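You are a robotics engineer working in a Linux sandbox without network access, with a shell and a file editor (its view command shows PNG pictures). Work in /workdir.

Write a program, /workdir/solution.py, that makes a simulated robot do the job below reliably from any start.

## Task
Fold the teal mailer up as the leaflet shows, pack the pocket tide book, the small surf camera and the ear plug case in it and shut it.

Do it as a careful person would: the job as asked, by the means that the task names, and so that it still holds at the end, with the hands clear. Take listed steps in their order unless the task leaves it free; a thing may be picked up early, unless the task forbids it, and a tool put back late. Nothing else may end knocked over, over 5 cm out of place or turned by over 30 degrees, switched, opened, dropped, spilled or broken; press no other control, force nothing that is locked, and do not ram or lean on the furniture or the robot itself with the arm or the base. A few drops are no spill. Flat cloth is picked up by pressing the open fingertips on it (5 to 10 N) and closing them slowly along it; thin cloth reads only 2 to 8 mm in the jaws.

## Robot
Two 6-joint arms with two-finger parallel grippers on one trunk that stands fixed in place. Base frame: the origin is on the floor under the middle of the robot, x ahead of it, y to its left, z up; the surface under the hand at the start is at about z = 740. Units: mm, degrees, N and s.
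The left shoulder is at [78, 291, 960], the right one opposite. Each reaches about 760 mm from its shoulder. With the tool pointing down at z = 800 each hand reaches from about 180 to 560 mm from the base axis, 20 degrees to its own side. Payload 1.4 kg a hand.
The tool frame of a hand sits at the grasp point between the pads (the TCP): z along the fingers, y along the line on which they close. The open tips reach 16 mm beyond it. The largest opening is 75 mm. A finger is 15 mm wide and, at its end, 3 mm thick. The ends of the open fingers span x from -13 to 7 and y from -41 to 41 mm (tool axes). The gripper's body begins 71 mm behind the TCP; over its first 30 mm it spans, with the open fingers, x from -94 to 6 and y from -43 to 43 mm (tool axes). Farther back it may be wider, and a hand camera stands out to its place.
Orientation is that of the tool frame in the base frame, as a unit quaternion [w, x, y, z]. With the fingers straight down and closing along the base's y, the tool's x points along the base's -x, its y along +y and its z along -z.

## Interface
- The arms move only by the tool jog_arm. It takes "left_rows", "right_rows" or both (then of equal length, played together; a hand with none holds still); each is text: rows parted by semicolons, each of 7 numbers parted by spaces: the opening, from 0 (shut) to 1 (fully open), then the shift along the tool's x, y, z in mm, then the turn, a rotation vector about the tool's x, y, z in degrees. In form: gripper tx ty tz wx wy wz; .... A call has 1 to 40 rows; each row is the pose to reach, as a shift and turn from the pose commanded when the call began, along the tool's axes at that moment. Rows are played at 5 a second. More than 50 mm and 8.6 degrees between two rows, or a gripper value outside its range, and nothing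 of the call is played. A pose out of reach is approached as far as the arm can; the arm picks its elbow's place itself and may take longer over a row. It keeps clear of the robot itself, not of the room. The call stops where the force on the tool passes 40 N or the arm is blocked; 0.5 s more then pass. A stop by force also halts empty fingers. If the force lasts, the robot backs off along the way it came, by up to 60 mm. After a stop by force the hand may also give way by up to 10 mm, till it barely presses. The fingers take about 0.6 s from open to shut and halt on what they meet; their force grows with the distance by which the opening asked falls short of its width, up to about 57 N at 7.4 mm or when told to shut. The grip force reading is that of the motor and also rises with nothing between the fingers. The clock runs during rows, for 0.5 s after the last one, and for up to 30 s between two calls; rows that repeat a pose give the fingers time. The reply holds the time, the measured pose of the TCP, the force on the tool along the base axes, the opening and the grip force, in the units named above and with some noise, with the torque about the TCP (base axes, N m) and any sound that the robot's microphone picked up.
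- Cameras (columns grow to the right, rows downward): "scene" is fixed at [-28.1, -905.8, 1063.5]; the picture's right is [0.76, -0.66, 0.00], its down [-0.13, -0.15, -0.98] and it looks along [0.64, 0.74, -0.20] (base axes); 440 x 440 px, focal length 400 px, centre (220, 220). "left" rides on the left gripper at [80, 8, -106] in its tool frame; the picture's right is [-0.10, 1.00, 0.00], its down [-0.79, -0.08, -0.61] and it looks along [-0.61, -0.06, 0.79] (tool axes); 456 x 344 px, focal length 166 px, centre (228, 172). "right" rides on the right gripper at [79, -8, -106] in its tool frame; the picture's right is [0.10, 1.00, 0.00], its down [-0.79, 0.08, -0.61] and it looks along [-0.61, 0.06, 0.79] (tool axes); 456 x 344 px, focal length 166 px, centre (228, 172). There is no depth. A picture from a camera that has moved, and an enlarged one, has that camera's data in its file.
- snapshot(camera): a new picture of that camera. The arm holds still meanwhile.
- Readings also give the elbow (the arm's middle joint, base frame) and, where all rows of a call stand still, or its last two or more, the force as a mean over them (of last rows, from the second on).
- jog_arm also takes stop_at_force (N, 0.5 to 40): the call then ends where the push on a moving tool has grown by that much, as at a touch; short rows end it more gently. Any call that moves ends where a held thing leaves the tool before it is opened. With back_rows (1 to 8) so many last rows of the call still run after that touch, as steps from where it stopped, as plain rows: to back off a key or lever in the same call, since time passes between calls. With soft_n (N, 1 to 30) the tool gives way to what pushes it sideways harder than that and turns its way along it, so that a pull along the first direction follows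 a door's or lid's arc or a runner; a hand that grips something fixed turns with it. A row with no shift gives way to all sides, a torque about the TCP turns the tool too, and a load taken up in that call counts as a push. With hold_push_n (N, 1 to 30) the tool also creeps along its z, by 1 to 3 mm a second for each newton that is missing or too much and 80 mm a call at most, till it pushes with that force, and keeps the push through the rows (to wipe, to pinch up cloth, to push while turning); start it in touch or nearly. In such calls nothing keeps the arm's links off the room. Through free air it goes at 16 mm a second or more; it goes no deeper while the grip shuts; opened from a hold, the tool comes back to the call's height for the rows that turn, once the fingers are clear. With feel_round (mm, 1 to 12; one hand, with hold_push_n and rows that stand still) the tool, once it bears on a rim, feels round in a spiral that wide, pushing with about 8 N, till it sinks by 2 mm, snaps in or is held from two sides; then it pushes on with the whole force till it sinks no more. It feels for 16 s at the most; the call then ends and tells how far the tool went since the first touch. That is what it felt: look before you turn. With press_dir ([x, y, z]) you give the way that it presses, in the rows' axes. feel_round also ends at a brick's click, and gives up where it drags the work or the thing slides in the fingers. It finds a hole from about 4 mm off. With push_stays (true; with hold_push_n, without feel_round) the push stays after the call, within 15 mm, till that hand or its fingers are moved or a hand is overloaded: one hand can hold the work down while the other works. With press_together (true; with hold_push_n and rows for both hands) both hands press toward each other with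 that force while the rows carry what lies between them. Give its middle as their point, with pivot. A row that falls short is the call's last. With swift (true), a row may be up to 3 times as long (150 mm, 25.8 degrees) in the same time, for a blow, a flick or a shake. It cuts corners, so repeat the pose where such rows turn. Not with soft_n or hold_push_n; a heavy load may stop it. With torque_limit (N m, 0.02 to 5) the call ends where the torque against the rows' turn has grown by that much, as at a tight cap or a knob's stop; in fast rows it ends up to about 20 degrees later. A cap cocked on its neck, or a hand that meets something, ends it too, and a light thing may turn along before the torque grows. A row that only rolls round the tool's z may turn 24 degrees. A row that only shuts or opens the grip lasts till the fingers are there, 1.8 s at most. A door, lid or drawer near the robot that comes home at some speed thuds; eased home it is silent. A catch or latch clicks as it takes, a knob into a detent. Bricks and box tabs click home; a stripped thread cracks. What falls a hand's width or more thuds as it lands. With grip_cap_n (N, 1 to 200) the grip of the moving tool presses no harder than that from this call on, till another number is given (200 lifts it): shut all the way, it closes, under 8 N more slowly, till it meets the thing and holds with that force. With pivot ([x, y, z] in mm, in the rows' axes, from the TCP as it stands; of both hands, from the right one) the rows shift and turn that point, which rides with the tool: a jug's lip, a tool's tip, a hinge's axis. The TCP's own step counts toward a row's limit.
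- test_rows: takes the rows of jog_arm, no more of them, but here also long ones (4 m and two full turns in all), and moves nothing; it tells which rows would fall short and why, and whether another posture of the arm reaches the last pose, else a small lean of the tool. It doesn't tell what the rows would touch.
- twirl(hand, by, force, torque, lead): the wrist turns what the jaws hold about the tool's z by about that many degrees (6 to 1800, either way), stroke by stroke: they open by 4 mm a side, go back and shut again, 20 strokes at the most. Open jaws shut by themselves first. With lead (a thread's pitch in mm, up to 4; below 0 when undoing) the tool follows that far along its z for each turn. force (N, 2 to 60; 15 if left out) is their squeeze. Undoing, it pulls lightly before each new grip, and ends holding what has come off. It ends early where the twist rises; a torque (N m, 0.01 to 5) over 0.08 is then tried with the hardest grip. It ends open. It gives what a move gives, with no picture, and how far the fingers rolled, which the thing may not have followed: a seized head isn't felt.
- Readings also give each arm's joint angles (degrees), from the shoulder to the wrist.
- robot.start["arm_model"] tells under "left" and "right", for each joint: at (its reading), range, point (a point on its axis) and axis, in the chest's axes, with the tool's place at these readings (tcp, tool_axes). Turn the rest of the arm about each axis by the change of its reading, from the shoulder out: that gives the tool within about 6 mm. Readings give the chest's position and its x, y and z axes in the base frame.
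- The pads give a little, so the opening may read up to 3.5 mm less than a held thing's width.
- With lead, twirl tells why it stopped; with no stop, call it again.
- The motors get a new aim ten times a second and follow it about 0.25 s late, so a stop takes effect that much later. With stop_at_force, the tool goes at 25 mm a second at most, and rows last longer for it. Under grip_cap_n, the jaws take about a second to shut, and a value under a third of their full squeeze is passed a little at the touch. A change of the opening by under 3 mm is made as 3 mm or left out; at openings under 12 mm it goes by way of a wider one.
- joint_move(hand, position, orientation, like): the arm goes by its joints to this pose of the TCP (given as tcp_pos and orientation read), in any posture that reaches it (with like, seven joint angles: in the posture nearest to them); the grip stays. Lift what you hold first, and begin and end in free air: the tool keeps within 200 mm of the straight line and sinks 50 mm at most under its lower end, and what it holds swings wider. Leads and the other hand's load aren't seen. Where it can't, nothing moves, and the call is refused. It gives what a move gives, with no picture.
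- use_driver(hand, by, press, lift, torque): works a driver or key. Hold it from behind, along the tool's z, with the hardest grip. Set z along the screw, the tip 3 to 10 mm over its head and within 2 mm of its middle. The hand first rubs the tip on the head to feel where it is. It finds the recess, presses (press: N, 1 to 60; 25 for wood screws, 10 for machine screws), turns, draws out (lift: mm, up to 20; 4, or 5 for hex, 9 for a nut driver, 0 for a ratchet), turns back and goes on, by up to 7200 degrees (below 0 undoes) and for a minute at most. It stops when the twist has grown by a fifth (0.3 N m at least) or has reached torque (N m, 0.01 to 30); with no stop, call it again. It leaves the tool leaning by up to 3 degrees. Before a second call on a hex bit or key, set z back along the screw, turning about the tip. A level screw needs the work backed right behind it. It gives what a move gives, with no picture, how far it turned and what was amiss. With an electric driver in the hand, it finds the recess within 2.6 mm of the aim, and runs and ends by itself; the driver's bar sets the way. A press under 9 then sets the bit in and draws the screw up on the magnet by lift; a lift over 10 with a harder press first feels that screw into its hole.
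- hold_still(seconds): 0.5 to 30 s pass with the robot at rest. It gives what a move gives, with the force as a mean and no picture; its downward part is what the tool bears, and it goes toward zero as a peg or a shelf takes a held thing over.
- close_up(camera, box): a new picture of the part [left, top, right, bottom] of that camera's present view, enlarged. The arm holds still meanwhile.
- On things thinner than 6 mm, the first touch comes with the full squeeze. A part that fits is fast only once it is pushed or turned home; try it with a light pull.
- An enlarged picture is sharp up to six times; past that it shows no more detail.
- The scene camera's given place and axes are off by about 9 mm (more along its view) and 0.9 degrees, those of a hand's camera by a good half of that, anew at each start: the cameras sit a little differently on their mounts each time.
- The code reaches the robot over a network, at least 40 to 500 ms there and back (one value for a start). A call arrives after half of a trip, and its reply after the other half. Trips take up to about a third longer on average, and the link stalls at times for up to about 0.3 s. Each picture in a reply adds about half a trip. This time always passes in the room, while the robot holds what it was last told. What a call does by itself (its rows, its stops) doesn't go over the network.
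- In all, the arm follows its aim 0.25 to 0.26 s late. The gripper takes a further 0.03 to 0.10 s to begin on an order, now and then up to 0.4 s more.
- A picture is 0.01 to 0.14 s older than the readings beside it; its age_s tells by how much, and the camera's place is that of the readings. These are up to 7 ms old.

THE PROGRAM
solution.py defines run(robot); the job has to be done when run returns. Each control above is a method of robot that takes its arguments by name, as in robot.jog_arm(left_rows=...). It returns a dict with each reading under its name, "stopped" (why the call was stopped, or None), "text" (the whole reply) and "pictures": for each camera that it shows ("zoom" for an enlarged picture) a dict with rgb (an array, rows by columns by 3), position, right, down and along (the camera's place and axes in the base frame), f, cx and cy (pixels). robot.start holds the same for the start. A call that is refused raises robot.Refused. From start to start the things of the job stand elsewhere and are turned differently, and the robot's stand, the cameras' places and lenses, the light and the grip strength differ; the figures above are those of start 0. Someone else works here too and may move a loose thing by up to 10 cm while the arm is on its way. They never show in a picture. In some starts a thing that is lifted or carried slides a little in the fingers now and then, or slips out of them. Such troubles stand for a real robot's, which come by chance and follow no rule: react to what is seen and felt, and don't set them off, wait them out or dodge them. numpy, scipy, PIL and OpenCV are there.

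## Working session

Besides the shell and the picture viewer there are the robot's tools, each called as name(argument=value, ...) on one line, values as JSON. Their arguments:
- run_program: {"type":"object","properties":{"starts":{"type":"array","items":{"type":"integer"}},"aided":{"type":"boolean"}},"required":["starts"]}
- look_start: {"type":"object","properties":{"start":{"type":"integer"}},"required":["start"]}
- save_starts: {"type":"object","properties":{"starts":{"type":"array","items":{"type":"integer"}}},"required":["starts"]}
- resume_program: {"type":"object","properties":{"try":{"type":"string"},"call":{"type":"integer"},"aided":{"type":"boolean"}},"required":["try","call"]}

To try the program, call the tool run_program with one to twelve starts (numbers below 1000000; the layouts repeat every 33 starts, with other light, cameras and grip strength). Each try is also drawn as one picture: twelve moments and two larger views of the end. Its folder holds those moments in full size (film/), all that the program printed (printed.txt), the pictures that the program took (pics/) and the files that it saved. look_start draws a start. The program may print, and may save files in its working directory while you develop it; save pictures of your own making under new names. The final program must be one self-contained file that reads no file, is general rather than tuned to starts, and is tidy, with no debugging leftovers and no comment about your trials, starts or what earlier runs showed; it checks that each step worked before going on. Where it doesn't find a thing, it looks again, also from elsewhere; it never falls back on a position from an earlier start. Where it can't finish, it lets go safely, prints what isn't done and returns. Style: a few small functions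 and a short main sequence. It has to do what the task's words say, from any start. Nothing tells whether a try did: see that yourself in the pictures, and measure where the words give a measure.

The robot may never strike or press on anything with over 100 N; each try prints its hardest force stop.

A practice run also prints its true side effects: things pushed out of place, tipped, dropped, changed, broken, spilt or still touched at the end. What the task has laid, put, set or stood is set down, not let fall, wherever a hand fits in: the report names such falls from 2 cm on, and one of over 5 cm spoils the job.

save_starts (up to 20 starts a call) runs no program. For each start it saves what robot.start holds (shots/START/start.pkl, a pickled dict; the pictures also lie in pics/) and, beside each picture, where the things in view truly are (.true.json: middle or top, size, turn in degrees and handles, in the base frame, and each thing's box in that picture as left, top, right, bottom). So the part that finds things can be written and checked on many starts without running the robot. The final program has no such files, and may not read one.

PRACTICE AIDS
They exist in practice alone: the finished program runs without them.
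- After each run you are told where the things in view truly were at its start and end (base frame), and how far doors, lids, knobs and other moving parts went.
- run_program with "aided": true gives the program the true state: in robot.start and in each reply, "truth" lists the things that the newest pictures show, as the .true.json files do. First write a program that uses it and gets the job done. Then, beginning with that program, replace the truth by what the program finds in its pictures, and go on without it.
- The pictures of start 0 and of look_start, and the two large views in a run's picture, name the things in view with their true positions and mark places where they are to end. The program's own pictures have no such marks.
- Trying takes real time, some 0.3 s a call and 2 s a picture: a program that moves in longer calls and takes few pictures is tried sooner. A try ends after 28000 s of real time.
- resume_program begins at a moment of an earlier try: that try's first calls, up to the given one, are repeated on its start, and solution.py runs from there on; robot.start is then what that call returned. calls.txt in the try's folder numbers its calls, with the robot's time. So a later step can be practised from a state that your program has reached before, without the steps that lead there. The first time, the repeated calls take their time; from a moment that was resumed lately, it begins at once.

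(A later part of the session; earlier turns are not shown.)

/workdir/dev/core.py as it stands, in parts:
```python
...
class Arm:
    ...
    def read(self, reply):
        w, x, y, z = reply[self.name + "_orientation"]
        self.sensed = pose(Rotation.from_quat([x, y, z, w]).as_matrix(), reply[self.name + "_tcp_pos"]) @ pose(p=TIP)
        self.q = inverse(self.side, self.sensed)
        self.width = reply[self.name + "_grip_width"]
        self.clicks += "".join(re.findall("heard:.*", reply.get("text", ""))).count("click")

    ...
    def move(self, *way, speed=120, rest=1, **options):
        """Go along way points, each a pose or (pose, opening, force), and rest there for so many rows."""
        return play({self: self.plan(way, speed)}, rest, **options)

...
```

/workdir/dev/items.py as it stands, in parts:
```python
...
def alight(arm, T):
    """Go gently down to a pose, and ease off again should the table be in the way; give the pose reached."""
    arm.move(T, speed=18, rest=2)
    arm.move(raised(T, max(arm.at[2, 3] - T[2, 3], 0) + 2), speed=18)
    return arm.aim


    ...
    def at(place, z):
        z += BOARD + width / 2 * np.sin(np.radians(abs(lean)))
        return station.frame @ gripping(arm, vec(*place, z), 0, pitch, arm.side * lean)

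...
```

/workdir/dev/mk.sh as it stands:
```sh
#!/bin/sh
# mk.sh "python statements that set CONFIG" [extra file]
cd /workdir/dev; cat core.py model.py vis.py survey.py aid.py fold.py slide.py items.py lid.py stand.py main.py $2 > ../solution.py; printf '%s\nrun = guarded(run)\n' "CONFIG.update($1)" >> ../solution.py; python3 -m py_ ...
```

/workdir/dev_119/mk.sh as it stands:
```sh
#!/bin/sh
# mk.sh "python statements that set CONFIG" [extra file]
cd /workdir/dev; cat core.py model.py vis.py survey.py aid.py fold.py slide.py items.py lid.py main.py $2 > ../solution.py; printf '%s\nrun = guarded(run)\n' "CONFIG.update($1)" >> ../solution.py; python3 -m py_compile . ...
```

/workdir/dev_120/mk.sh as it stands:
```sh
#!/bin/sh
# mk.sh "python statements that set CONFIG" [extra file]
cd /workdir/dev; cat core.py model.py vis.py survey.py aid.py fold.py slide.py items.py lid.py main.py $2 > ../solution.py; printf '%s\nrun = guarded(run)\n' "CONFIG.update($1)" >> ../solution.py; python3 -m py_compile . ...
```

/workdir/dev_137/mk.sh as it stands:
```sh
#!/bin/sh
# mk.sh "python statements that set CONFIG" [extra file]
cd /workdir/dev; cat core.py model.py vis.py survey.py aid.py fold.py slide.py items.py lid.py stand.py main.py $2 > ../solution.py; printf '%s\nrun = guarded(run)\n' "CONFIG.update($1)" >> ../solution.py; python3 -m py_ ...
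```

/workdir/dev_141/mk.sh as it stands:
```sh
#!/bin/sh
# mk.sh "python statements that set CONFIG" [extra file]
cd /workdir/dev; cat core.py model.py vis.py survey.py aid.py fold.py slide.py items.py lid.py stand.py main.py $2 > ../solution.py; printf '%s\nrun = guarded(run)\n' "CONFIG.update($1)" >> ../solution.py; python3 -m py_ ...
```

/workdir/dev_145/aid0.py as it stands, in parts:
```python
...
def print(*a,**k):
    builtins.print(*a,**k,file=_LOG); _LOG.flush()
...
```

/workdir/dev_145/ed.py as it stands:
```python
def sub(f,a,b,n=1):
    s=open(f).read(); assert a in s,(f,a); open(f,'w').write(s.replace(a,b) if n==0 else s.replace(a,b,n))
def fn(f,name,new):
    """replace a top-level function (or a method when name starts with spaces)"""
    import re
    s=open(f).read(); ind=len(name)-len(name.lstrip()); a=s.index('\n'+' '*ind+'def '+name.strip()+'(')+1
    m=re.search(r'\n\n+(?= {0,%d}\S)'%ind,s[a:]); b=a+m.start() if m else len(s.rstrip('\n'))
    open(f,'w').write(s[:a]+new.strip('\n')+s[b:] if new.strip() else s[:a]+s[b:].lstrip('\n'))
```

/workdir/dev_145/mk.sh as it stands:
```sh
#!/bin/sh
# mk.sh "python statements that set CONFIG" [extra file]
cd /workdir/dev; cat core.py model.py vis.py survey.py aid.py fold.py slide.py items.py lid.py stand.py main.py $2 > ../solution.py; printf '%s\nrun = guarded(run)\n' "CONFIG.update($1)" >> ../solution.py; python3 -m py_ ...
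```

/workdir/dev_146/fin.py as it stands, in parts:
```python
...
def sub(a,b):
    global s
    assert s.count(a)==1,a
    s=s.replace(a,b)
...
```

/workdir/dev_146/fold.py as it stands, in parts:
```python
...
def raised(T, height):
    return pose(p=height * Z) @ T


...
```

resume_program(try="146_start583", call=526)

```text
start 583: the program ran to its end; ended at 743 s after 72 calls; force stops 0; side effects: none; picture: runs/150_start583/film.png
truly, at the start (base frame, mm): teal mailer middle [420.0, 56.0, 741.0], turned -75.0 degrees; pocket tide book middle [670.0, 356.0, 748.0], turned 61.0 degrees; teal mailer inside top [424.0, 57.0, 743.0], turned -75.0 degrees; small surf camera middle [629.0, -203.0, 752.0], turned -35.0 degrees; ear plug case middle [448.0, 497.0, 749.0], turned 91.0 degrees; teal mailer left inner wall middle [371.0, 241.0, 741.0], turned to 0.0 degrees (shut 90.0, open 0.0); teal mailer left wall top middle [380.0, 208.0, 741.0], turned to 0.0 degrees (shut 90.0, open 0.0); teal mailer left outer wall middle [389.0, 174.0, 741.0], turned to -0.0 degrees (shut 90.0, open 0.0); teal mailer left front ear middle [310.0, 142.0, 741.0], turned to -0.0 degrees (shut 90.0, open 0.0); teal mailer left back ear middle [473.0, 185.0, 741.0], turned to 0.0 degrees (shut 90.0, open 0.0); teal mailer front wall middle [338.0, 34.0, 741.0], turned to -0.0 degrees (shut 90.0, open 0.0); teal mailer left lid wing middle [558.0, 198.0, 741.0], turned to 0.0 degrees (shut 90.0, open 0.0); teal mailer back wall middle [503.0, 78.0, 741.0], turned to -0.0 degrees (shut 90.0, open 0.0); teal mailer right inner wall middle [469.0, -129.0, 741.0], turned to 0.0 degrees (shut 90.0, open 0.0); teal mailer lid middle [584.0, 99.0, 741.0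], turned to -0.0 degrees (shut 90.0, open 0.0); teal mailer right front ear middle [367.0, -73.0, 741.0], turned to -0.0 degrees (shut 90.0, open 0.0)
truly, at the end (base frame, mm): teal mailer middle [420.0, 56.0, 741.0], turned -75.0 degrees; pocket tide book middle [730.0, 314.0, 748.0], turned 44.0 degrees; teal mailer inside top [424.0, 57.0, 743.0], turned -75.0 degrees; small surf camera middle [629.0, -203.0, 752.0], turned -35.0 degrees; ear plug case middle [400.0, 559.0, 749.0], turned 64.0 degrees; teal mailer left inner wall middle [371.0, 241.0, 741.0], turned to 0.0 degrees (shut 90.0, open 0.0); teal mailer left wall top middle [380.0, 208.0, 741.0], turned to 0.0 degrees (shut 90.0, open 0.0); teal mailer left outer wall middle [389.0, 174.0, 741.0], turned to -0.0 degrees (shut 90.0, open 0.0); teal mailer left front ear middle [310.0, 142.0, 741.0], turned to -0.0 degrees (shut 90.0, open 0.0); teal mailer left back ear middle [473.0, 185.0, 741.0], turned to 0.0 degrees (shut 90.0, open 0.0); teal mailer right inner wall middle [469.0, -129.0, 741.0], turned to 0.0 degrees (shut 90.0, open 0.0); teal mailer right front ear middle [367.0, -73.0, 741.0], turned to -0.0 degrees (shut 90.0, open 0.0); teal mailer right wall top middle [460.0, -96.0, 741.0], turned to 0.0 degrees (shut 90.0, open 0.0); teal mailer left lid wing middle [558.0, 198.0, 741.0], turned to 0.0 degrees (shut 90.0, open 0.0); teal mailer front wall middle [338.0, 34.0, 741.0], turned to -0.0 degrees (shut 90.0, open 0.0); teal mailer right outer wall middle [451.0, -63.0, 741.0], turned to -0.0 degrees (shut 90.0, open 0.0)
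truly, parts that move: teal mailer left inner wall turns from 90 (shut) to 0 (open) degrees: 0 at the start, 0 to 0 on the way, 0 at the end; teal mailer left wall top turns from 90 (shut) to 0 (open) degrees: 0 at the start, 0 to 0 on the way, 0 at the end; teal mailer left outer wall turns from 90 (shut) to 0 (open) degrees: -0 at the start, -0 to -0 on the way, -0 at the end; teal mailer left front ear turns from 90 (shut) to 0 (open) degrees: -0 at the start, -0 to -0 on the way, -0 at the end; teal mailer left back ear turns from 90 (shut) to 0 (open) degrees: 0 at the start, 0 to 0 on the way, 0 at the end; teal mailer front wall turns from 90 (shut) to 0 (open) degrees: -0 at the start, -0 to -0 on the way, -0 at the end; teal mailer left lid wing turns from 90 (shut) to 0 (open) degrees: 0 at the start, 0 to 0 on the way, 0 at the end; teal mailer back wall turns from 90 (shut) to 0 (open) degrees: -0 at the start, -0 to -0 on the way, -0 at the end
ERR AttributeError("'NoneType' object has no attribute 'state'")
```

```bash
cd /workdir/dev; head -12 ../runs/150_start583/log.txt | cut -c1-160 | tail -5; ./mk.sh 'until="making room", resume=("147_start583",1)'
```

```text
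    arm.stated = arm.lens = inv(arm.sensed) @ camera_pose(arm.robot.start["pictures"][arm.name])
                                                          ~~~~~~~~~~~~~~~~~~~~~~~~~~~^^^^^^^^^^
KeyError: 'left'

AGAIN finding the mailer
```

resume_program(try="146_start583", call=526)

```text
start 583: the program ran to its end; ended at 785 s after 81 calls; force stops 0; side effects: none; picture: runs/151_start583/film.png
truly, at the start (base frame, mm): teal mailer middle [420.0, 56.0, 741.0], turned -75.0 degrees; pocket tide book middle [670.0, 356.0, 748.0], turned 61.0 degrees; teal mailer inside top [424.0, 57.0, 743.0], turned -75.0 degrees; small surf camera middle [629.0, -203.0, 752.0], turned -35.0 degrees; ear plug case middle [448.0, 497.0, 749.0], turned 91.0 degrees; teal mailer left inner wall middle [371.0, 241.0, 741.0], turned to 0.0 degrees (shut 90.0, open 0.0); teal mailer left wall top middle [380.0, 208.0, 741.0], turned to 0.0 degrees (shut 90.0, open 0.0); teal mailer left outer wall middle [389.0, 174.0, 741.0], turned to -0.0 degrees (shut 90.0, open 0.0); teal mailer left front ear middle [310.0, 142.0, 741.0], turned to -0.0 degrees (shut 90.0, open 0.0); teal mailer left back ear middle [473.0, 185.0, 741.0], turned to 0.0 degrees (shut 90.0, open 0.0); teal mailer front wall middle [338.0, 34.0, 741.0], turned to -0.0 degrees (shut 90.0, open 0.0); teal mailer left lid wing middle [558.0, 198.0, 741.0], turned to 0.0 degrees (shut 90.0, open 0.0); teal mailer back wall middle [503.0, 78.0, 741.0], turned to -0.0 degrees (shut 90.0, open 0.0); teal mailer right inner wall middle [469.0, -129.0, 741.0], turned to 0.0 degrees (shut 90.0, open 0.0); teal mailer lid middle [584.0, 99.0, 741.0], turned to -0.0 degrees (shut 90.0,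 open 0.0); teal mailer right front ear middle [367.0, -73.0, 741.0], turned to -0.0 degrees (shut 90.0, open 0.0)
truly, at the end (base frame, mm): teal mailer middle [420.0, 56.0, 741.0], turned -75.0 degrees; pocket tide book middle [503.0, 565.0, 748.0], turned 0.0 degrees; teal mailer inside top [424.0, 57.0, 743.0], turned -75.0 degrees; small surf camera middle [417.0, -327.0, 752.0], turned 90.0 degrees; ear plug case middle [404.0, 559.0, 749.0], turned 26.0 degrees; teal mailer left inner wall middle [371.0, 241.0, 741.0], turned to 0.0 degrees (shut 90.0, open 0.0); teal mailer left wall top middle [380.0, 208.0, 741.0], turned to 0.0 degrees (shut 90.0, open 0.0); teal mailer left outer wall middle [389.0, 174.0, 741.0], turned to -0.0 degrees (shut 90.0, open 0.0); teal mailer left front ear middle [310.0, 142.0, 741.0], turned to -0.0 degrees (shut 90.0, open 0.0); teal mailer left back ear middle [473.0, 185.0, 741.0], turned to 0.0 degrees (shut 90.0, open 0.0); teal mailer right inner wall middle [469.0, -129.0, 741.0], turned to 0.0 degrees (shut 90.0, open 0.0); teal mailer right front ear middle [367.0, -73.0, 741.0], turned to -0.0 degrees (shut 90.0, open 0.0); teal mailer right wall top middle [460.0, -96.0, 741.0], turned to 0.0 degrees (shut 90.0, open 0.0); teal mailer left lid wing middle [558.0, 198.0, 741.0], turned to 0.0 degrees (shut 90.0, open 0.0); teal mailer right outer wall middle [451.0, -63.0, 741.0], turned to -0.0 degrees (shut 90.0, open 0.0); teal mailer front wall middle [338.0, 34.0, 741.0], turned to -0.0 degrees (shut 90.0, open 0.0)
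truly, parts that move: teal mailer left inner wall turns from 90 (shut) to 0 (open) degrees: 0 at the start, 0 to 0 on the way, 0 at the end; teal mailer left wall top turns from 90 (shut) to 0 (open) degrees: 0 at the start, 0 to 0 on the way, 0 at the end; teal mailer left outer wall turns from 90 (shut) to 0 (open) degrees: -0 at the start, -0 to -0 on the way, -0 at the end; teal mailer left front ear turns from 90 (shut) to 0 (open) degrees: -0 at the start, -0 to -0 on the way, -0 at the end; teal mailer left back ear turns from 90 (shut) to 0 (open) degrees: 0 at the start, 0 to 0 on the way, 0 at the end; teal mailer front wall turns from 90 (shut) to 0 (open) degrees: -0 at the start, -0 to -0 on the way, -0 at the end; teal mailer left lid wing turns from 90 (shut) to 0 (open) degrees: 0 at the start, 0 to 0 on the way, 0 at the end; teal mailer back wall turns from 90 (shut) to 0 (open) degrees: -0 at the start, -0 to -0 on the way, -0 at the end
The mailer is folded, packed and shut.
```

```bash
cd /workdir; d=$(ls -d runs/15*_start583 | tail -1); grep -v "^\.t.*w7[45]$" $d/log.txt | cut -c1-130 | head -40
```

```text
.stage 1 650.4
  located case [  0.7 390.6 562.7 139.9]
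  located case [  0.5 395.  559.   92.5]
  err [-44.3  66.4] 3
.t670 l[393.2 558.4 753.3] e[-1.   0.   0.2] F[ 2.  2. -0.] w44
.t671 l[394.1 558.1 758.3] e[-0.1 -0.3 -1.7] F[ 3.  2. -2.] w44
.t674 l[396.9 558.3 771.4] e[-0.1 -1.7 -2.6] F[ 2.  2. -1.] w44
.t675 l[396.8 559.2 751.3] e[-0.2 -0.8  2.3] F[-4. -2.  3.] w44
.t676 l[397. 559. 751.] e[ 0. -1.  7.] F[-2. -0.  4.] w44
.t678 l[397.3 558.8 753.2] e[ 0.3 -1.2  0.2] F[ 2.  1. -1.] w44
OK setting the case aside t684
.stage 2 684.3
  located book [  0.8 731.7 307.3  40.6]
  err [ 72.9 -40.5] -19
.t690 l[610.9 332.4 824.3] e[-3.7 -1.1 -4.5] F[-2.  0. -0.] w0
.t693 l[720.4 308.2 799.6] e[-3.3  1.  -1.4] F[-7. -0. -0.] w0
.t694 l[723.4 307.7 766.2] e[-0.4  0.6  0.2] F[-8. -1.  4.] w0
.t696 l[727.5 308.  762.7] e[3.8 0.8 6.7] F[-1.  0.  8.] w0
  touch left -5.0 19.5
.t701 l[566.6 305.7 761.7] e[4.6 0.3 5.7] F[4. 1. 4.] w0
.t703 l[563.2 306.6 809.2] e[1.2 1.2 3.2] F[ 0. -1. -2.] w0
  drawn to [570.  305.5  40.6]
  located book [  0.3 572.9 304.9  42.5]
  err [-85.9 -42.8] -18
.t719 l[576.2 304.3 759.6] e[ 3.3 -0.6  9.8] F[ 6. -0.  2.] w51
.t720 l[575.2 304.6 760.5] e[ 2.4 -0.3  0.6] F[ 2.  0. -1.] w51
.t723 l[496.7 564.  774.4] e[-1.2  4.   0.5] F[-4. -3. -0.] w51
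.t724 l[497.7 563.1 761.4] e[-0.2  3.1 12.5] F[5. 3. 9.] w51
.t725 l[497.9 562.8 761. ] e[-0.   2.8 17.1] F[ 4.  3. 10.] w51
.t728 l[499.9 564.2 767.6] e[2.  4.2 4.6] F[ 3.  2. -1.] w51
OK setting the book aside t734
.stage 3 734.5
  located camera [   0.4  625.7 -210.4  -35.4]
  err [17.7  0. ] 1
.t740 r[ 586.8 -205.7  835.5] e[3.  2.3 3.8] F[3. 1. 0.] w0
.t744 r[ 612.  -210.   787.4] e[ -5.8   1.7 -18.6] F[ 9.  1. -1.] w0
.t745 r[ 619.5 -208.6  775.3] e[1.6 3.1 4.3] F[-1. -0.  2.] w0
.t747 r[ 614.4 -209.4  761.3] e[-3.4  2.3  0.3] F[-1. -0.  9.] w0
  touch right -5.0 18.4
.t750 r[ 556.  -220.1  763.1] e[0.1 1.5 2.1] F[4. 2. 4.] w0
```

```bash
cd /workdir; grep -A9 "err \[-85" runs/151_start583/log.txt | cut -c1-110; python3 - <<'EOF'
import re,glob,numpy as np
rows=[]
for f in sorted(glob.glob('/workdir/runs/1[2-5]*/log.txt')):
    L=open(f).read().split('\n')
    for i,l in enumerate(L):
        if l.startswith('  located'):
            name=l.split()[1]; seq=[]
            for m in L[i+1:i+10]:
                if m.startswith('  located') or 'touch' in m: seq=[]; break
                g=re.match(r'\.?t\d+ ([lr])\[([^\]]*)\] e\[([^\]]*)\] F\[([^\]]*)\] w(\d+)',m)
                if g:
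                    seq.append((g[1],[float(x) for x in g[2].split()],[float(x) for x in g[3].split()],[float(x) for x in g[4].split()],int(g[5])))
                    if int(g[5])<70: break
            if len(seq)>=4 and seq[-1][4]<70:
                a,b,c=seq[-3:]
                side=1 if a[0]=='l' else -1
                rows.append((name,np.hypot(c[1][0]-60,c[1][1]-300*side),a[1][2]-740,a[2][2],a[3][2],b[1][2]-740,c[1][2]-740,c[4],f.split('/')[-2]))
print(len(rows))
for n in ('book','case','camera'):
    for lo,hi in ((0,420),(420,490),(490,540),(540,700)):
        r=np.array([x[2:7] for x in rows if x[0]==n and lo<=x[1]<hi])
        if len(r): print(n,lo,len(r),'down z/e/F, eased, shut: med',np.median(r,0).round(1),'max',r.max(0).round(1))
W={'book':(52,),'case':(46,),'camera':(58,40)}
for x in rows:
    if min(abs(x[7]-w) for w in W[x[0]])>7: print('miss',x[0],np.round(x[1:8]),x[8])
print([ (x[0],round(x[1]),round(x[3]),round(x[4]),round(x[6])) for x in sorted(rows,key=lambda x:-x[6])[:14]])
EOF
```

```text
  err [-85.9 -42.8] -18
.t711 l[569.7 296.9 820. ] e[ 2.  -3.3  6.7] F[-6. -0. -1.] w75
.t712 l[570.6 302.9 766.6] e[-0.9 -0.8 -1.2] F[-2.  0.  1.] w75
.t715 l[569.7 304.2 747.8] e[-3.1 -0.6  3.9] F[-0. -1.  4.] w75
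.t716 l[572.5 303.6 754. ] e[-0.3 -1.3  4.2] F[ 6. -0. -1.] w75
.t719 l[576.2 304.3 759.6] e[ 3.3 -0.6  9.8] F[ 6. -0.  2.] w51
.t720 l[575.2 304.6 760.5] e[ 2.4 -0.3  0.6] F[ 2.  0. -1.] w51
.t723 l[496.7 564.  774.4] e[-1.2  4.   0.5] F[-4. -3. -0.] w51
.t724 l[497.7 563.1 761.4] e[-0.2  3.1 12.5] F[5. 3. 9.] w51
.t725 l[497.9 562.8 761. ] e[-0.   2.8 17.1] F[ 4.  3. 10.] w51
399
book 0 67 down z/e/F, eased, shut: med [6.1 1.8 5.  7.5 7.7] max [11.9  7.9 10.  14.8 15.3]
book 420 41 down z/e/F, eased, shut: med [7.6 3.6 4.  9.4 9.8] max [14.2 10.   9.  18.7 18.8]
book 490 19 down z/e/F, eased, shut: med [ 6.3  2.4  3.  10.6 10.6] max [12.6  8.4  5.  17.  19.6]
book 540 10 down z/e/F, eased, shut: med [ 6.8  2.6  2.  11.1 12.4] max [16.   8.8  4.  26.1 24.4]
case 0 70 down z/e/F, eased, shut: med [5.3 1.  5.  6.8 8. ] max [11.1  6.5 19.  16.3 18.5]
case 420 48 down z/e/F, eased, shut: med [ 7.9  3.3  5.   9.6 10.8] max [12.7  8.7 12.  19.  18.7]
case 490 9 down z/e/F, eased, shut: med [6.1 1.6 2.  7.2 9. ] max [ 9.3  4.6  4.  10.8 11.5]
case 540 8 down z/e/F, eased, shut: med [ 6.4  2.4  2.  10.9 11.4] max [ 9.1  5.1  4.  12.  12.5]
camera 0 104 down z/e/F, eased, shut: med [4.1 0.2 5.  5.4 6.1] max [ 8.9  5.  14.  11.1 11.2]
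camera 420 16 down z/e/F, eased, shut: med [4.9 1.  3.  6.4 6.4] max [ 8.5  4.5  5.   9.6 10.4]
camera 490 1 down z/e/F, eased, shut: med [ 2.6 -1.3  2.   5.3  4.3] max [ 2.6 -1.3  2.   5.3  4.3]
camera 540 6 down z/e/F, eased, shut: med [ 8.8  4.7  2.5 12.2 12.5] max [29.  25.   7.  34.  34.2]
miss case [397.   7.   3.   5.   9.   9.   0.] 120_start48
miss camera [406.   4.   0.   5.   5.   5.   0.] 120_start82
miss book [471.  12.   8.   7.  16.  16.   0.] 131_start207
miss camera [316.   6.   2.   3.   8.   9.   0.] 131_start212
miss camera [280.   2.  -2.   5.   5.   5.   0.] 132_start216
miss case [236.   3.  -1.   2.   4.   5.   0.] 132_start219
miss camera [545.  29.  25.   7.  34.  34.   0.] 132_start234
miss book [381.   4.   0.   4.   6.   6.   0.] 135_start327
miss book [375.   6.   2.   7.   8.   8.   0.] 140_start397
[('camera', 545, 25, 7, 34), ('book', 614, 8, 4, 24), ('book', 614, 9, 4, 22), ('book', 516, 4, 4, 20), ('book', 476, 10, 7, 19), ('case', 489, 9, 4, 19), ('case', 473, 5, 4, 19), ('case', 390, 6, 19, 18), ('book', 476, 10, 7, 18), ('case', 481, 5, 5, 18), ('book', 468, 9, 8, 18), ('book', 470, 9, 8, 18), ('case', 471, 9, 6, 18), ('book', 473, 9, 9, 17)]
```

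```bash
cd /workdir/dev; python3 - <<'EOF'
from ed import *
sub('items.py','''    arm.move(raised(T, max(arm.at[2, 3] - T[2, 3], 0) + 2), speed=18)
''','''    arm.move(raised(T, max(arm.at[2, 3] - T[2, 3], 0) + 2), speed=18)
    arm.drag = np.zeros(6)      # else the hand creeps on upward
''')
EOF
python3 fin.py /workdir/final_152.py; ./mk.sh ''
```

```text
undefined []
unused ['_', '__init__', '__getitem__', 'run']
1847 lines, longest 129
```

run_program(starts=[607,616,598,612,610,623,622,611,597,594,602,595], aided=true)

```text
start 607: the program ran to its end; ended at 1654 s after 879 calls; force stops 0; side effects: none; picture: runs/152_start607/film.png
truly, at the start (base frame, mm): teal mailer middle [433.0, -20.0, 741.0], turned -111.0 degrees; pocket tide book middle [356.0, 221.0, 748.0], turned -168.0 degrees; teal mailer inside top [437.0, -22.0, 743.0], turned -111.0 degrees; small surf camera middle [539.0, -280.0, 752.0], turned 14.0 degrees; ear plug case middle [655.0, 131.0, 749.0], turned 66.0 degrees; teal mailer right front ear middle [315.0, -94.0, 741.0], turned to -0.0 degrees (shut 90.0, open 0.0); teal mailer right outer wall middle [390.0, -135.0, 741.0], turned to -0.0 degrees (shut 90.0, open 0.0); teal mailer right wall top middle [378.0, -167.0, 741.0], turned to 0.0 degrees (shut 90.0, open 0.0); teal mailer right inner wall middle [365.0, -199.0, 741.0], turned to 0.0 degrees (shut 90.0, open 0.0); teal mailer front wall middle [354.0, 10.0, 741.0], turned to 0.0 degrees (shut 90.0, open 0.0); teal mailer left front ear middle [394.0, 114.0, 741.0], turned to -0.0 degrees (shut 90.0, open 0.0); teal mailer right back ear middle [473.0, -154.0, 741.0], turned to 0.0 degrees (shut 90.0, open 0.0); teal mailer left outer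 wall middle [477.0, 94.0, 741.0], turned to -0.0 degrees (shut 90.0, open 0.0); teal mailer back wall middle [513.0, -51.0, 741.0], turned to -0.0 degrees (shut 90.0, open 0.0); teal mailer left wall top middle [489.0, 127.0, 741.0], turned to 0.0 degrees (shut 90.0, open 0.0); teal mailer left inner wall middle [501.0, 159.0, 741.0], turned to 0.0 degrees (shut 90.0, open 0.0)
truly, at the end (base frame, mm): teal mailer middle [455.0, 100.0, 741.0], turned -94.0 degrees; teal mailer inside top [459.0, 100.0, 743.0], turned -94.0 degrees; small surf camera middle [438.0, 127.0, 755.0], turned 85.0 degrees; teal mailer left wall top middle [462.0, 187.0, 805.0], turned to 87.5 degrees (shut 90.0, open 0.0); teal mailer left front ear middle [432.0, 190.0, 772.0], turned to 89.5 degrees (shut 90.0, open 0.0); teal mailer left outer wall middle [462.0, 191.0, 773.0], turned to 89.6 degrees (shut 90.0, open 0.0); teal mailer left inner wall middle [462.0, 184.0, 774.0], turned to 91.8 degrees (shut 90.0, open 0.0); teal mailer left lid wing middle [463.0, 178.0, 779.0], turned to 92.5 degrees (shut 90.0, open 0.0); teal mailer left back ear middle [492.0, 185.0, 771.0], turned to 89.5 degrees (shut 90.0, open 0.0); teal mailer front wall middle [401.0, 104.0, 773.0], turned to 89.4 degrees (shut 90.0, open 0.0); teal mailer tuck flap middle [404.0, 104.0, 772.0], turned to 88.1 degrees (shut 90.0, open 0.0); teal mailer lid middle [456.0, 100.0, 802.0], turned to 91.5 degrees (shut 90.0, open 0.0); teal mailer back wall middle [509.0, 96.0, 773.0], turned to 91.0 degrees (shut 90.0, open 0.0); teal mailer right wall top middle [449.0, 12.0, 805.0], turned to 88.6 degrees (shut 90.0, open 0.0); teal mailer right front ear middle [418.0, 15.0, 772.0], turned to 89.5 degrees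 (shut 90.0, open 0.0); teal mailer right lid wing middle [451.0, 23.0, 779.0], turned to 95.8 degrees (shut 90.0, open 0.0)
truly, parts that move: teal mailer right front ear turns from 90 (shut) to 0 (open) degrees: -0 at the start, -13.2 to 158.9 on the way, 89.5 at the end; teal mailer right outer wall turns from 90 (shut) to 0 (open) degrees: -0 at the start, -0 to 90.4 on the way, 89.6 at the end; teal mailer right wall top turns from 90 (shut) to 0 (open) degrees: 0 at the start, 0 to 98.4 on the way, 88.6 at the end; teal mailer right inner wall turns from 90 (shut) to 0 (open) degrees: 0 at the start, -0.1 to 108.9 on the way, 90.8 at the end; teal mailer front wall turns from 90 (shut) to 0 (open) degrees: 0 at the start, 0 to 141.8 on the way, 89.4 at the end; teal mailer left front ear turns from 90 (shut) to 0 (open) degrees: -0 at the start, -13.2 to 156.9 on the way, 89.5 at the end; teal mailer right back ear turns from 90 (shut) to 0 (open) degrees: 0 at the start, -31.1 to 155.1 on the way, 89.5 at the end; teal mailer left outer wall turns from 90 (shut) to 0 (open) degrees: -0 at the start, -0 to 90.4 on the way, 89.6 at the end
The mailer is folded, packed and shut.

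start 616: the program ran to its end; ended at 1464 s after 864 calls; force stops 0; side effects: none; picture: runs/152_start616/film.png
truly, at the start (base frame, mm): teal mailer middle [420.0, 56.0, 741.0], turned -75.0 degrees; pocket tide book middle [670.0, 356.0, 748.0], turned 61.0 degrees; teal mailer inside top [424.0, 57.0, 743.0], turned -75.0 degrees; small surf camera middle [629.0, -203.0, 752.0], turned -35.0 degrees; ear plug case middle [448.0, 497.0, 749.0], turned 91.0 degrees; teal mailer left inner wall middle [371.0, 241.0, 741.0], turned to 0.0 degrees (shut 90.0, open 0.0); teal mailer left wall top middle [380.0, 208.0, 741.0], turned to 0.0 degrees (shut 90.0, open 0.0); teal mailer left outer wall middle [389.0, 174.0, 741.0], turned to -0.0 degrees (shut 90.0, open 0.0); teal mailer left front ear middle [310.0, 142.0, 741.0], turned to -0.0 degrees (shut 90.0, open 0.0); teal mailer left back ear middle [473.0, 185.0, 741.0], turned to 0.0 degrees (shut 90.0, open 0.0); teal mailer left lid wing middle [558.0, 198.0, 741.0], turned to 0.0 degrees (shut 90.0, open 0.0); teal mailer front wall middle [338.0, 34.0, 741.0], turned to -0.0 degrees (shut 90.0, open 0.0); teal mailer back wall middle [503.0, 78.0, 741.0], turned to -0.0 degrees (shut 90.0, open 0.0); teal mailer lid middle [584.0, 99.0, 741.0], turned to -0.0 degrees (shut 90.0, open 0.0); teal mailer right inner wall middle [469.0, -129.0, 741.0], turned to 0.0 degrees (shut 90.0, open 0.0); teal mailer right front ear middle [367.0, -73.0, 741.0], turned to -0.0 degrees (shut 90.0, open 0.0)
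truly, at the end (base frame, mm): teal mailer middle [466.0, 100.0, 741.0], turned -96.0 degrees; teal mailer inside top [470.0, 99.0, 743.0], turned -96.0 degrees; small surf camera middle [445.0, 122.0, 755.0], turned -97.0 degrees; teal mailer left wall top middle [475.0, 187.0, 805.0], turned to 84.8 degrees (shut 90.0, open 0.0); teal mailer left front ear middle [444.0, 190.0, 772.0], turned to 89.5 degrees (shut 90.0, open 0.0); teal mailer left outer wall middle [475.0, 190.0, 773.0], turned to 89.6 degrees (shut 90.0, open 0.0); teal mailer left inner wall middle [474.0, 183.0, 774.0], turned to 94.5 degrees (shut 90.0, open 0.0); teal mailer left lid wing middle [475.0, 175.0, 779.0], turned to 98.7 degrees (shut 90.0, open 0.0); teal mailer left back ear middle [504.0, 184.0, 771.0], turned to 89.5 degrees (shut 90.0, open 0.0); teal mailer front wall middle [412.0, 105.0, 773.0], turned to 89.2 degrees (shut 90.0, open 0.0); teal mailer tuck flap middle [415.0, 105.0, 772.0], turned to 88.2 degrees (shut 90.0, open 0.0); teal mailer lid middle [466.0, 100.0, 802.0], turned to 91.4 degrees (shut 90.0, open 0.0); teal mailer back wall middle [519.0, 95.0, 773.0], turned to 91.2 degrees (shut 90.0, open 0.0); teal mailer right wall top middle [457.0, 13.0, 805.0], turned to 87.0 degrees (shut 90.0, open 0.0); teal mailer right front ear middle [427.0, 16.0, 772.0], turned to 89.5 degrees (shut 90.0, open 0.0)
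truly, parts that move: teal mailer left inner wall turns from 90 (shut) to 0 (open) degrees: 0 at the start, 0 to 109 on the way, 94.5 at the end; teal mailer left wall top turns from 90 (shut) to 0 (open) degrees: 0 at the start, 0 to 98.2 on the way, 84.8 at the end; teal mailer left outer wall turns from 90 (shut) to 0 (open) degrees: -0 at the start, -0 to 90.4 on the way, 89.6 at the end; teal mailer left front ear turns from 90 (shut) to 0 (open) degrees: -0 at the start, -8 to 153.1 on the way, 89.5 at the end; teal mailer left back ear turns from 90 (shut) to 0 (open) degrees: 0 at the start, -29.6 to 163.1 on the way, 89.5 at the end; teal mailer left lid wing turns from 90 (shut) to 0 (open) degrees: 0 at the start, 0 to 167.1 on the way, 98.7 at the end; teal mailer front wall turns from 90 (shut) to 0 (open) degrees: -0 at the start, -0 to 140.4 on the way, 89.2 at the end; teal mailer back wall turns from 90 (shut) to 0 (open) degrees: -0 at the start, -0 to 147.5 on the way, 91.2 at the end
The mailer is folded, packed and shut.

start 598: the program ran to its end; ended at 1751 s after 872 calls; force stops 0; side effects: none; picture: runs/152_start598/film.png
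truly, at the start (base frame, mm): teal mailer middle [522.0, -15.0, 741.0], turned 123.0 degrees; pocket tide book middle [661.0, 318.0, 748.0], turned -180.0 degrees; teal mailer inside top [519.0, -18.0, 743.0], turned 123.0 degrees; small surf camera middle [537.0, -226.0, 752.0], turned -72.0 degrees; ear plug case middle [397.0, 285.0, 749.0], turned -96.0 degrees; teal mailer right lid wing middle [324.0, -23.0, 741.0], turned to 0.0 degrees (shut 90.0, open 0.0); teal mailer lid middle [381.0, -108.0, 741.0], turned to -0.0 degrees (shut 90.0, open 0.0); teal mailer tuck flap middle [314.0, -152.0, 741.0], turned to -0.0 degrees (shut 90.0, open 0.0); teal mailer right back ear middle [391.0, 31.0, 741.0], turned to 0.0 degrees (shut 90.0, open 0.0); teal mailer back wall middle [451.0, -62.0, 741.0], turned to -0.0 degrees (shut 90.0, open 0.0); teal mailer left lid wing middle [437.0, -194.0, 741.0], turned to 0.0 degrees (shut 90.0, open 0.0); teal mailer left back ear middle [513.0, -154.0, 741.0], turned to 0.0 degrees (shut 90.0, open 0.0); teal mailer right outer wall middle [455.0, 87.0, 741.0], turned to -0.0 degrees (shut 90.0, open 0.0); teal mailer right wall top middle [436.0, 116.0, 741.0], turned to 0.0 degrees (shut 90.0, open 0.0); teal mailer right inner wall middle [417.0, 145.0, 741.0], turned to 0.0 degrees (shut 90.0, open 0.0); teal mailer left outer wall middle [589.0, -118.0, 741.0], turned to -0.0 degrees (shut 90.0, open 0.0)
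truly, at the end (base frame, mm): teal mailer middle [446.0, 98.0, 741.0], turned -88.0 degrees; teal mailer inside top [450.0, 99.0, 743.0], turned -88.0 degrees; small surf camera middle [427.0, 123.0, 755.0], turned 92.0 degrees; teal mailer left wall top middle [443.0, 186.0, 804.0], turned to 91.0 degrees (shut 90.0, open 0.0); teal mailer left front ear middle [413.0, 185.0, 772.0], turned to 89.5 degrees (shut 90.0, open 0.0); teal mailer left outer wall middle [443.0, 189.0, 773.0], turned to 89.6 degrees (shut 90.0, open 0.0); teal mailer left inner wall middle [443.0, 182.0, 773.0], turned to 88.4 degrees (shut 90.0, open 0.0); teal mailer left back ear middle [473.0, 187.0, 771.0], turned to 89.5 degrees (shut 90.0, open 0.0); teal mailer front wall middle [392.0, 96.0, 773.0], turned to 89.3 degrees (shut 90.0, open 0.0); teal mailer tuck flap middle [395.0, 96.0, 772.0], turned to 88.4 degrees (shut 90.0, open 0.0); teal mailer lid middle [447.0, 98.0, 802.0], turned to 91.2 degrees (shut 90.0, open 0.0); teal mailer back wall middle [500.0, 100.0, 773.0], turned to 91.1 degrees (shut 90.0, open 0.0); teal mailer right wall top middle [450.0, 11.0, 805.0], turned to 89.6 degrees (shut 90.0, open 0.0); teal mailer right lid wing middle [450.0, 20.0, 779.0], turned to 91.8 degrees (shut 90.0, open 0.0); teal mailer right front ear middle [419.0, 10.0, 772.0], turned to 89.5 degrees (shut 90.0, open 0.0)
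truly, parts that move: teal mailer right lid wing turns from 90 (shut) to 0 (open) degrees: 0 at the start, 0 to 154.5 on the way, 91.8 at the end; teal mailer lid turns from 90 (shut) to 0 (open) degrees: -0 at the start, -5.7 to 91.4 on the way, 91.2 at the end; teal mailer tuck flap turns from 90 (shut) to 0 (open) degrees: -0 at the start, -2.1 to 134.7 on the way, 88.4 at the end; teal mailer right back ear turns from 90 (shut) to 0 (open) degrees: 0 at the start, -28.1 to 153.7 on the way, 89.5 at the end; teal mailer back wall turns from 90 (shut) to 0 (open) degrees: -0 at the start, -0.1 to 147.2 on the way, 91.1 at the end; teal mailer left lid wing turns from 90 (shut) to 0 (open) degrees: 0 at the start, 0 to 163 on the way, 95.2 at the end; teal mailer left back ear turns from 90 (shut) to 0 (open) degrees: 0 at the start, -28.1 to 154 on the way, 89.5 at the end; teal mailer right outer wall turns from 90 (shut) to 0 (open) degrees: -0 at the start, -0 to 90.5 on the way, 89.6 at the end
The mailer is folded, packed and shut.

start 612: the program ran to its end; ended at 1625 s after 929 calls; force stops 0; side effects: none; picture: runs/152_start612/film.png
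truly, at the start (base frame, mm): teal mailer middle [433.0, 79.0, 741.0], turned 175.0 degrees; pocket tide book middle [633.0, 312.0, 748.0], turned 135.0 degrees; teal mailer inside top [432.0, 75.0, 743.0], turned 175.0 degrees; small surf camera middle [420.0, -291.0, 752.0], turned 172.0 degrees; ear plug case middle [297.0, 305.0, 749.0], turned -176.0 degrees; teal mailer right front ear middle [329.0, 172.0, 741.0], turned to -0.0 degrees (shut 90.0, open 0.0); teal mailer front wall middle [440.0, 164.0, 741.0], turned to 0.0 degrees (shut 90.0, open 0.0); teal mailer right outer wall middle [311.0, 89.0, 741.0], turned to -0.0 degrees (shut 90.0, open 0.0); teal mailer right wall top middle [276.0, 92.0, 741.0], turned to -0.0 degrees (shut 90.0, open 0.0); teal mailer right inner wall middle [242.0, 95.0, 741.0], turned to -0.0 degrees (shut 90.0, open 0.0); teal mailer right lid wing middle [316.0, -82.0, 741.0], turned to 0.0 degrees (shut 90.0, open 0.0); teal mailer right back ear middle [315.0, 4.0, 741.0], turned to 0.0 degrees (shut 90.0, open 0.0); teal mailer lid middle [418.0, -90.0, 741.0], turned to -0.0 degrees (shut 90.0, open 0.0); teal mailer back wall middle [426.0, -7.0, 741.0], turned to -0.0 degrees (shut 90.0, open 0.0); teal mailer left front ear middle [551.0, 153.0, 741.0], turned to -0.0 degrees (shut 90.0, open 0.0); teal mailer tuck flap middle [412.0, -170.0, 741.0], turned to -0.0 degrees (shut 90.0, open 0.0)
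truly, at the end (base frame, mm): teal mailer middle [442.0, 96.0, 741.0], turned -94.0 degrees; teal mailer inside top [446.0, 96.0, 743.0], turned -94.0 degrees; small surf camera middle [421.0, 120.0, 755.0], turned -95.0 degrees; teal mailer left wall top middle [449.0, 184.0, 805.0], turned to 89.7 degrees (shut 90.0, open 0.0); teal mailer left front ear middle [418.0, 186.0, 772.0], turned to 89.5 degrees (shut 90.0, open 0.0); teal mailer left outer wall middle [449.0, 187.0, 773.0], turned to 89.6 degrees (shut 90.0, open 0.0); teal mailer left inner wall middle [448.0, 180.0, 774.0], turned to 89.6 degrees (shut 90.0, open 0.0); teal mailer left back ear middle [478.0, 181.0, 771.0], turned to 89.5 degrees (shut 90.0, open 0.0); teal mailer front wall middle [388.0, 100.0, 773.0], turned to 89.4 degrees (shut 90.0, open 0.0); teal mailer tuck flap middle [391.0, 100.0, 772.0], turned to 88.1 degrees (shut 90.0, open 0.0); teal mailer lid middle [443.0, 96.0, 802.0], turned to 91.5 degrees (shut 90.0, open 0.0); teal mailer back wall middle [496.0, 92.0, 773.0], turned to 91.0 degrees (shut 90.0, open 0.0); teal mailer right wall top middle [436.0, 9.0, 805.0], turned to 88.7 degrees (shut 90.0, open 0.0); teal mailer right front ear middle [406.0, 11.0, 772.0], turned to 89.5 degrees (shut 90.0, open 0.0); teal mailer right lid wing middle [438.0, 17.0, 779.0], turned to 89.2 degrees (shut 90.0, open 0.0)
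truly, parts that move: teal mailer right front ear turns from 90 (shut) to 0 (open) degrees: -0 at the start, -10.7 to 154.3 on the way, 89.5 at the end; teal mailer front wall turns from 90 (shut) to 0 (open) degrees: 0 at the start, 0 to 140.3 on the way, 89.4 at the end; teal mailer right outer wall turns from 90 (shut) to 0 (open) degrees: -0 at the start, -0 to 90.4 on the way, 89.6 at the end; teal mailer right wall top turns from 90 (shut) to 0 (open) degrees: -0 at the start, -0 to 97.9 on the way, 88.7 at the end; teal mailer right inner wall turns from 90 (shut) to 0 (open) degrees: -0 at the start, -0 to 111.1 on the way, 90.6 at the end; teal mailer right lid wing turns from 90 (shut) to 0 (open) degrees: 0 at the start, -1 to 153.2 on the way, 89.2 at the end; teal mailer right back ear turns from 90 (shut) to 0 (open) degrees: 0 at the start, -45.5 to 154.5 on the way, 89.5 at the end; teal mailer lid turns from 90 (shut) to 0 (open) degrees: -0 at the start, -9 to 91.5 on the way, 91.5 at the end
The mailer is folded, packed and shut.

start 610: the program ran to its end; ended at 1674 s after 908 calls; force stops 0; side effects: none; picture: runs/152_start610/film.png
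truly, at the start (base frame, mm): teal mailer middle [479.0, 114.0, 741.0], turned -151.0 degrees; pocket tide book middle [622.0, 322.0, 748.0], turned 131.0 degrees; teal mailer inside top [481.0, 111.0, 743.0], turned -151.0 degrees; small surf camera middle [451.0, -395.0, 752.0], turned -149.0 degrees; ear plug case middle [510.0, 353.0, 749.0], turned -17.0 degrees; teal mailer front wall middle [438.0, 189.0, 741.0], turned to 0.0 degrees (shut 90.0, open 0.0); teal mailer right front ear middle [341.0, 135.0, 741.0], turned to -0.0 degrees (shut 90.0, open 0.0); teal mailer right inner wall middle [311.0, 22.0, 741.0], turned to -0.0 degrees (shut 90.0, open 0.0); teal mailer right wall top middle [341.0, 39.0, 741.0], turned to -0.0 degrees (shut 90.0, open 0.0); teal mailer left front ear middle [536.0, 241.0, 741.0], turned to -0.0 degrees (shut 90.0, open 0.0); teal mailer right outer wall middle [372.0, 55.0, 741.0], turned to -0.0 degrees (shut 90.0, open 0.0); teal mailer right back ear middle [422.0, -13.0, 741.0], turned to 0.0 degrees (shut 90.0, open 0.0); teal mailer left outer wall middle [587.0, 173.0, 741.0], turned to -0.0 degrees (shut 90.0, open 0.0); teal mailer right lid wing middle [470.0, -84.0, 741.0], turned to 0.0 degrees (shut 90.0, open 0.0); teal mailer back wall middle [520.0, 39.0, 741.0], turned to -0.0 degrees (shut 90.0, open 0.0); teal mailer left wall top middle [617.0, 189.0, 741.0], turned to 0.0 degrees (shut 90.0, open 0.0)
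truly, at the end (base frame, mm): teal mailer middle [461.0, 91.0, 741.0], turned -95.0 degrees; teal mailer inside top [465.0, 90.0, 743.0], turned -95.0 degrees; small surf camera middle [441.0, 114.0, 755.0], turned -95.0 degrees; teal mailer left wall top middle [468.0, 178.0, 805.0], turned to 89.4 degrees (shut 90.0, open 0.0); teal mailer left front ear middle [438.0, 181.0, 772.0], turned to 89.5 degrees (shut 90.0, open 0.0); teal mailer left outer wall middle [469.0, 181.0, 773.0], turned to 89.6 degrees (shut 90.0, open 0.0); teal mailer left inner wall middle [468.0, 174.0, 774.0], turned to 89.9 degrees (shut 90.0, open 0.0); teal mailer left lid wing middle [469.0, 168.0, 779.0], turned to 94.9 degrees (shut 90.0, open 0.0); teal mailer left back ear middle [498.0, 175.0, 771.0], turned to 89.5 degrees (shut 90.0, open 0.0); teal mailer front wall middle [407.0, 95.0, 773.0], turned to 89.3 degrees (shut 90.0, open 0.0); teal mailer tuck flap middle [410.0, 95.0, 772.0], turned to 88.2 degrees (shut 90.0, open 0.0); teal mailer lid middle [461.0, 91.0, 802.0], turned to 91.4 degrees (shut 90.0, open 0.0); teal mailer back wall middle [514.0, 86.0, 773.0], turned to 91.1 degrees (shut 90.0, open 0.0); teal mailer right wall top middle [454.0, 3.0, 805.0], turned to 89.3 degrees (shut 90.0, open 0.0); teal mailer right front ear middle [423.0, 6.0, 772.0], turned to 89.5 degrees (shut 90.0, open 0.0)
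truly, parts that move: teal mailer front wall turns from 90 (shut) to 0 (open) degrees: 0 at the start, 0 to 142.2 on the way, 89.3 at the end; teal mailer right front ear turns from 90 (shut) to 0 (open) degrees: -0 at the start, -12.9 to 154 on the way, 89.5 at the end; teal mailer right inner wall turns from 90 (shut) to 0 (open) degrees: -0 at the start, -0 to 111.3 on the way, 90 at the end; teal mailer right wall top turns from 90 (shut) to 0 (open) degrees: -0 at the start, -0 to 98.8 on the way, 89.3 at the end; teal mailer left front ear turns from 90 (shut) to 0 (open) degrees: -0 at the start, -12.9 to 154.1 on the way, 89.5 at the end; teal mailer right outer wall turns from 90 (shut) to 0 (open) degrees: -0 at the start, -0.1 to 90.4 on the way, 89.6 at the end; teal mailer right back ear turns from 90 (shut) to 0 (open) degrees: 0 at the start, -30.1 to 152.2 on the way, 89.5 at the end; teal mailer left outer wall turns from 90 (shut) to 0 (open) degrees: -0 at the start, -0 to 90.4 on the way, 89.6 at the end
The mailer is folded, packed and shut.

start 623: the program ran to its end; ended at 1535 s after 829 calls; force stops 0; side effects: none; picture: runs/152_start623/film.png
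truly, at the start (base frame, mm): teal mailer middle [320.0, 195.0, 741.0], turned 46.0 degrees; pocket tide book middle [513.0, 449.0, 748.0], turned 33.0 degrees; teal mailer inside top [318.0, 198.0, 743.0], turned 46.0 degrees; small surf camera middle [305.0, -157.0, 752.0], turned 69.0 degrees; ear plug case middle [332.0, 451.0, 749.0], turned 63.0 degrees; teal mailer left front ear middle [304.0, 57.0, 741.0], turned to -0.0 degrees (shut 90.0, open 0.0); teal mailer left wall top middle [211.0, 82.0, 741.0], turned to 0.0 degrees (shut 90.0, open 0.0); teal mailer left inner wall middle [187.0, 57.0, 741.0], turned to 0.0 degrees (shut 90.0, open 0.0); teal mailer left outer wall middle [235.0, 107.0, 741.0], turned to -0.0 degrees (shut 90.0, open 0.0); teal mailer right lid wing middle [270.0, 387.0, 741.0], turned to 0.0 degrees (shut 90.0, open 0.0); teal mailer front wall middle [382.0, 136.0, 741.0], turned to 0.0 degrees (shut 90.0, open 0.0); teal mailer right back ear middle [337.0, 334.0, 741.0], turned to 0.0 degrees (shut 90.0, open 0.0); teal mailer left back ear middle [183.0, 173.0, 741.0], turned to 0.0 degrees (shut 90.0, open 0.0); teal mailer lid middle [198.0, 313.0, 741.0], turned to -0.0 degrees (shut 90.0, open 0.0); teal mailer back wall middle [259.0, 255.0, 741.0], turned to -0.0 degrees (shut 90.0, open 0.0); teal mailer right outer wall middle [406.0, 283.0, 741.0], turned to -0.0 degrees (shut 90.0, open 0.0)
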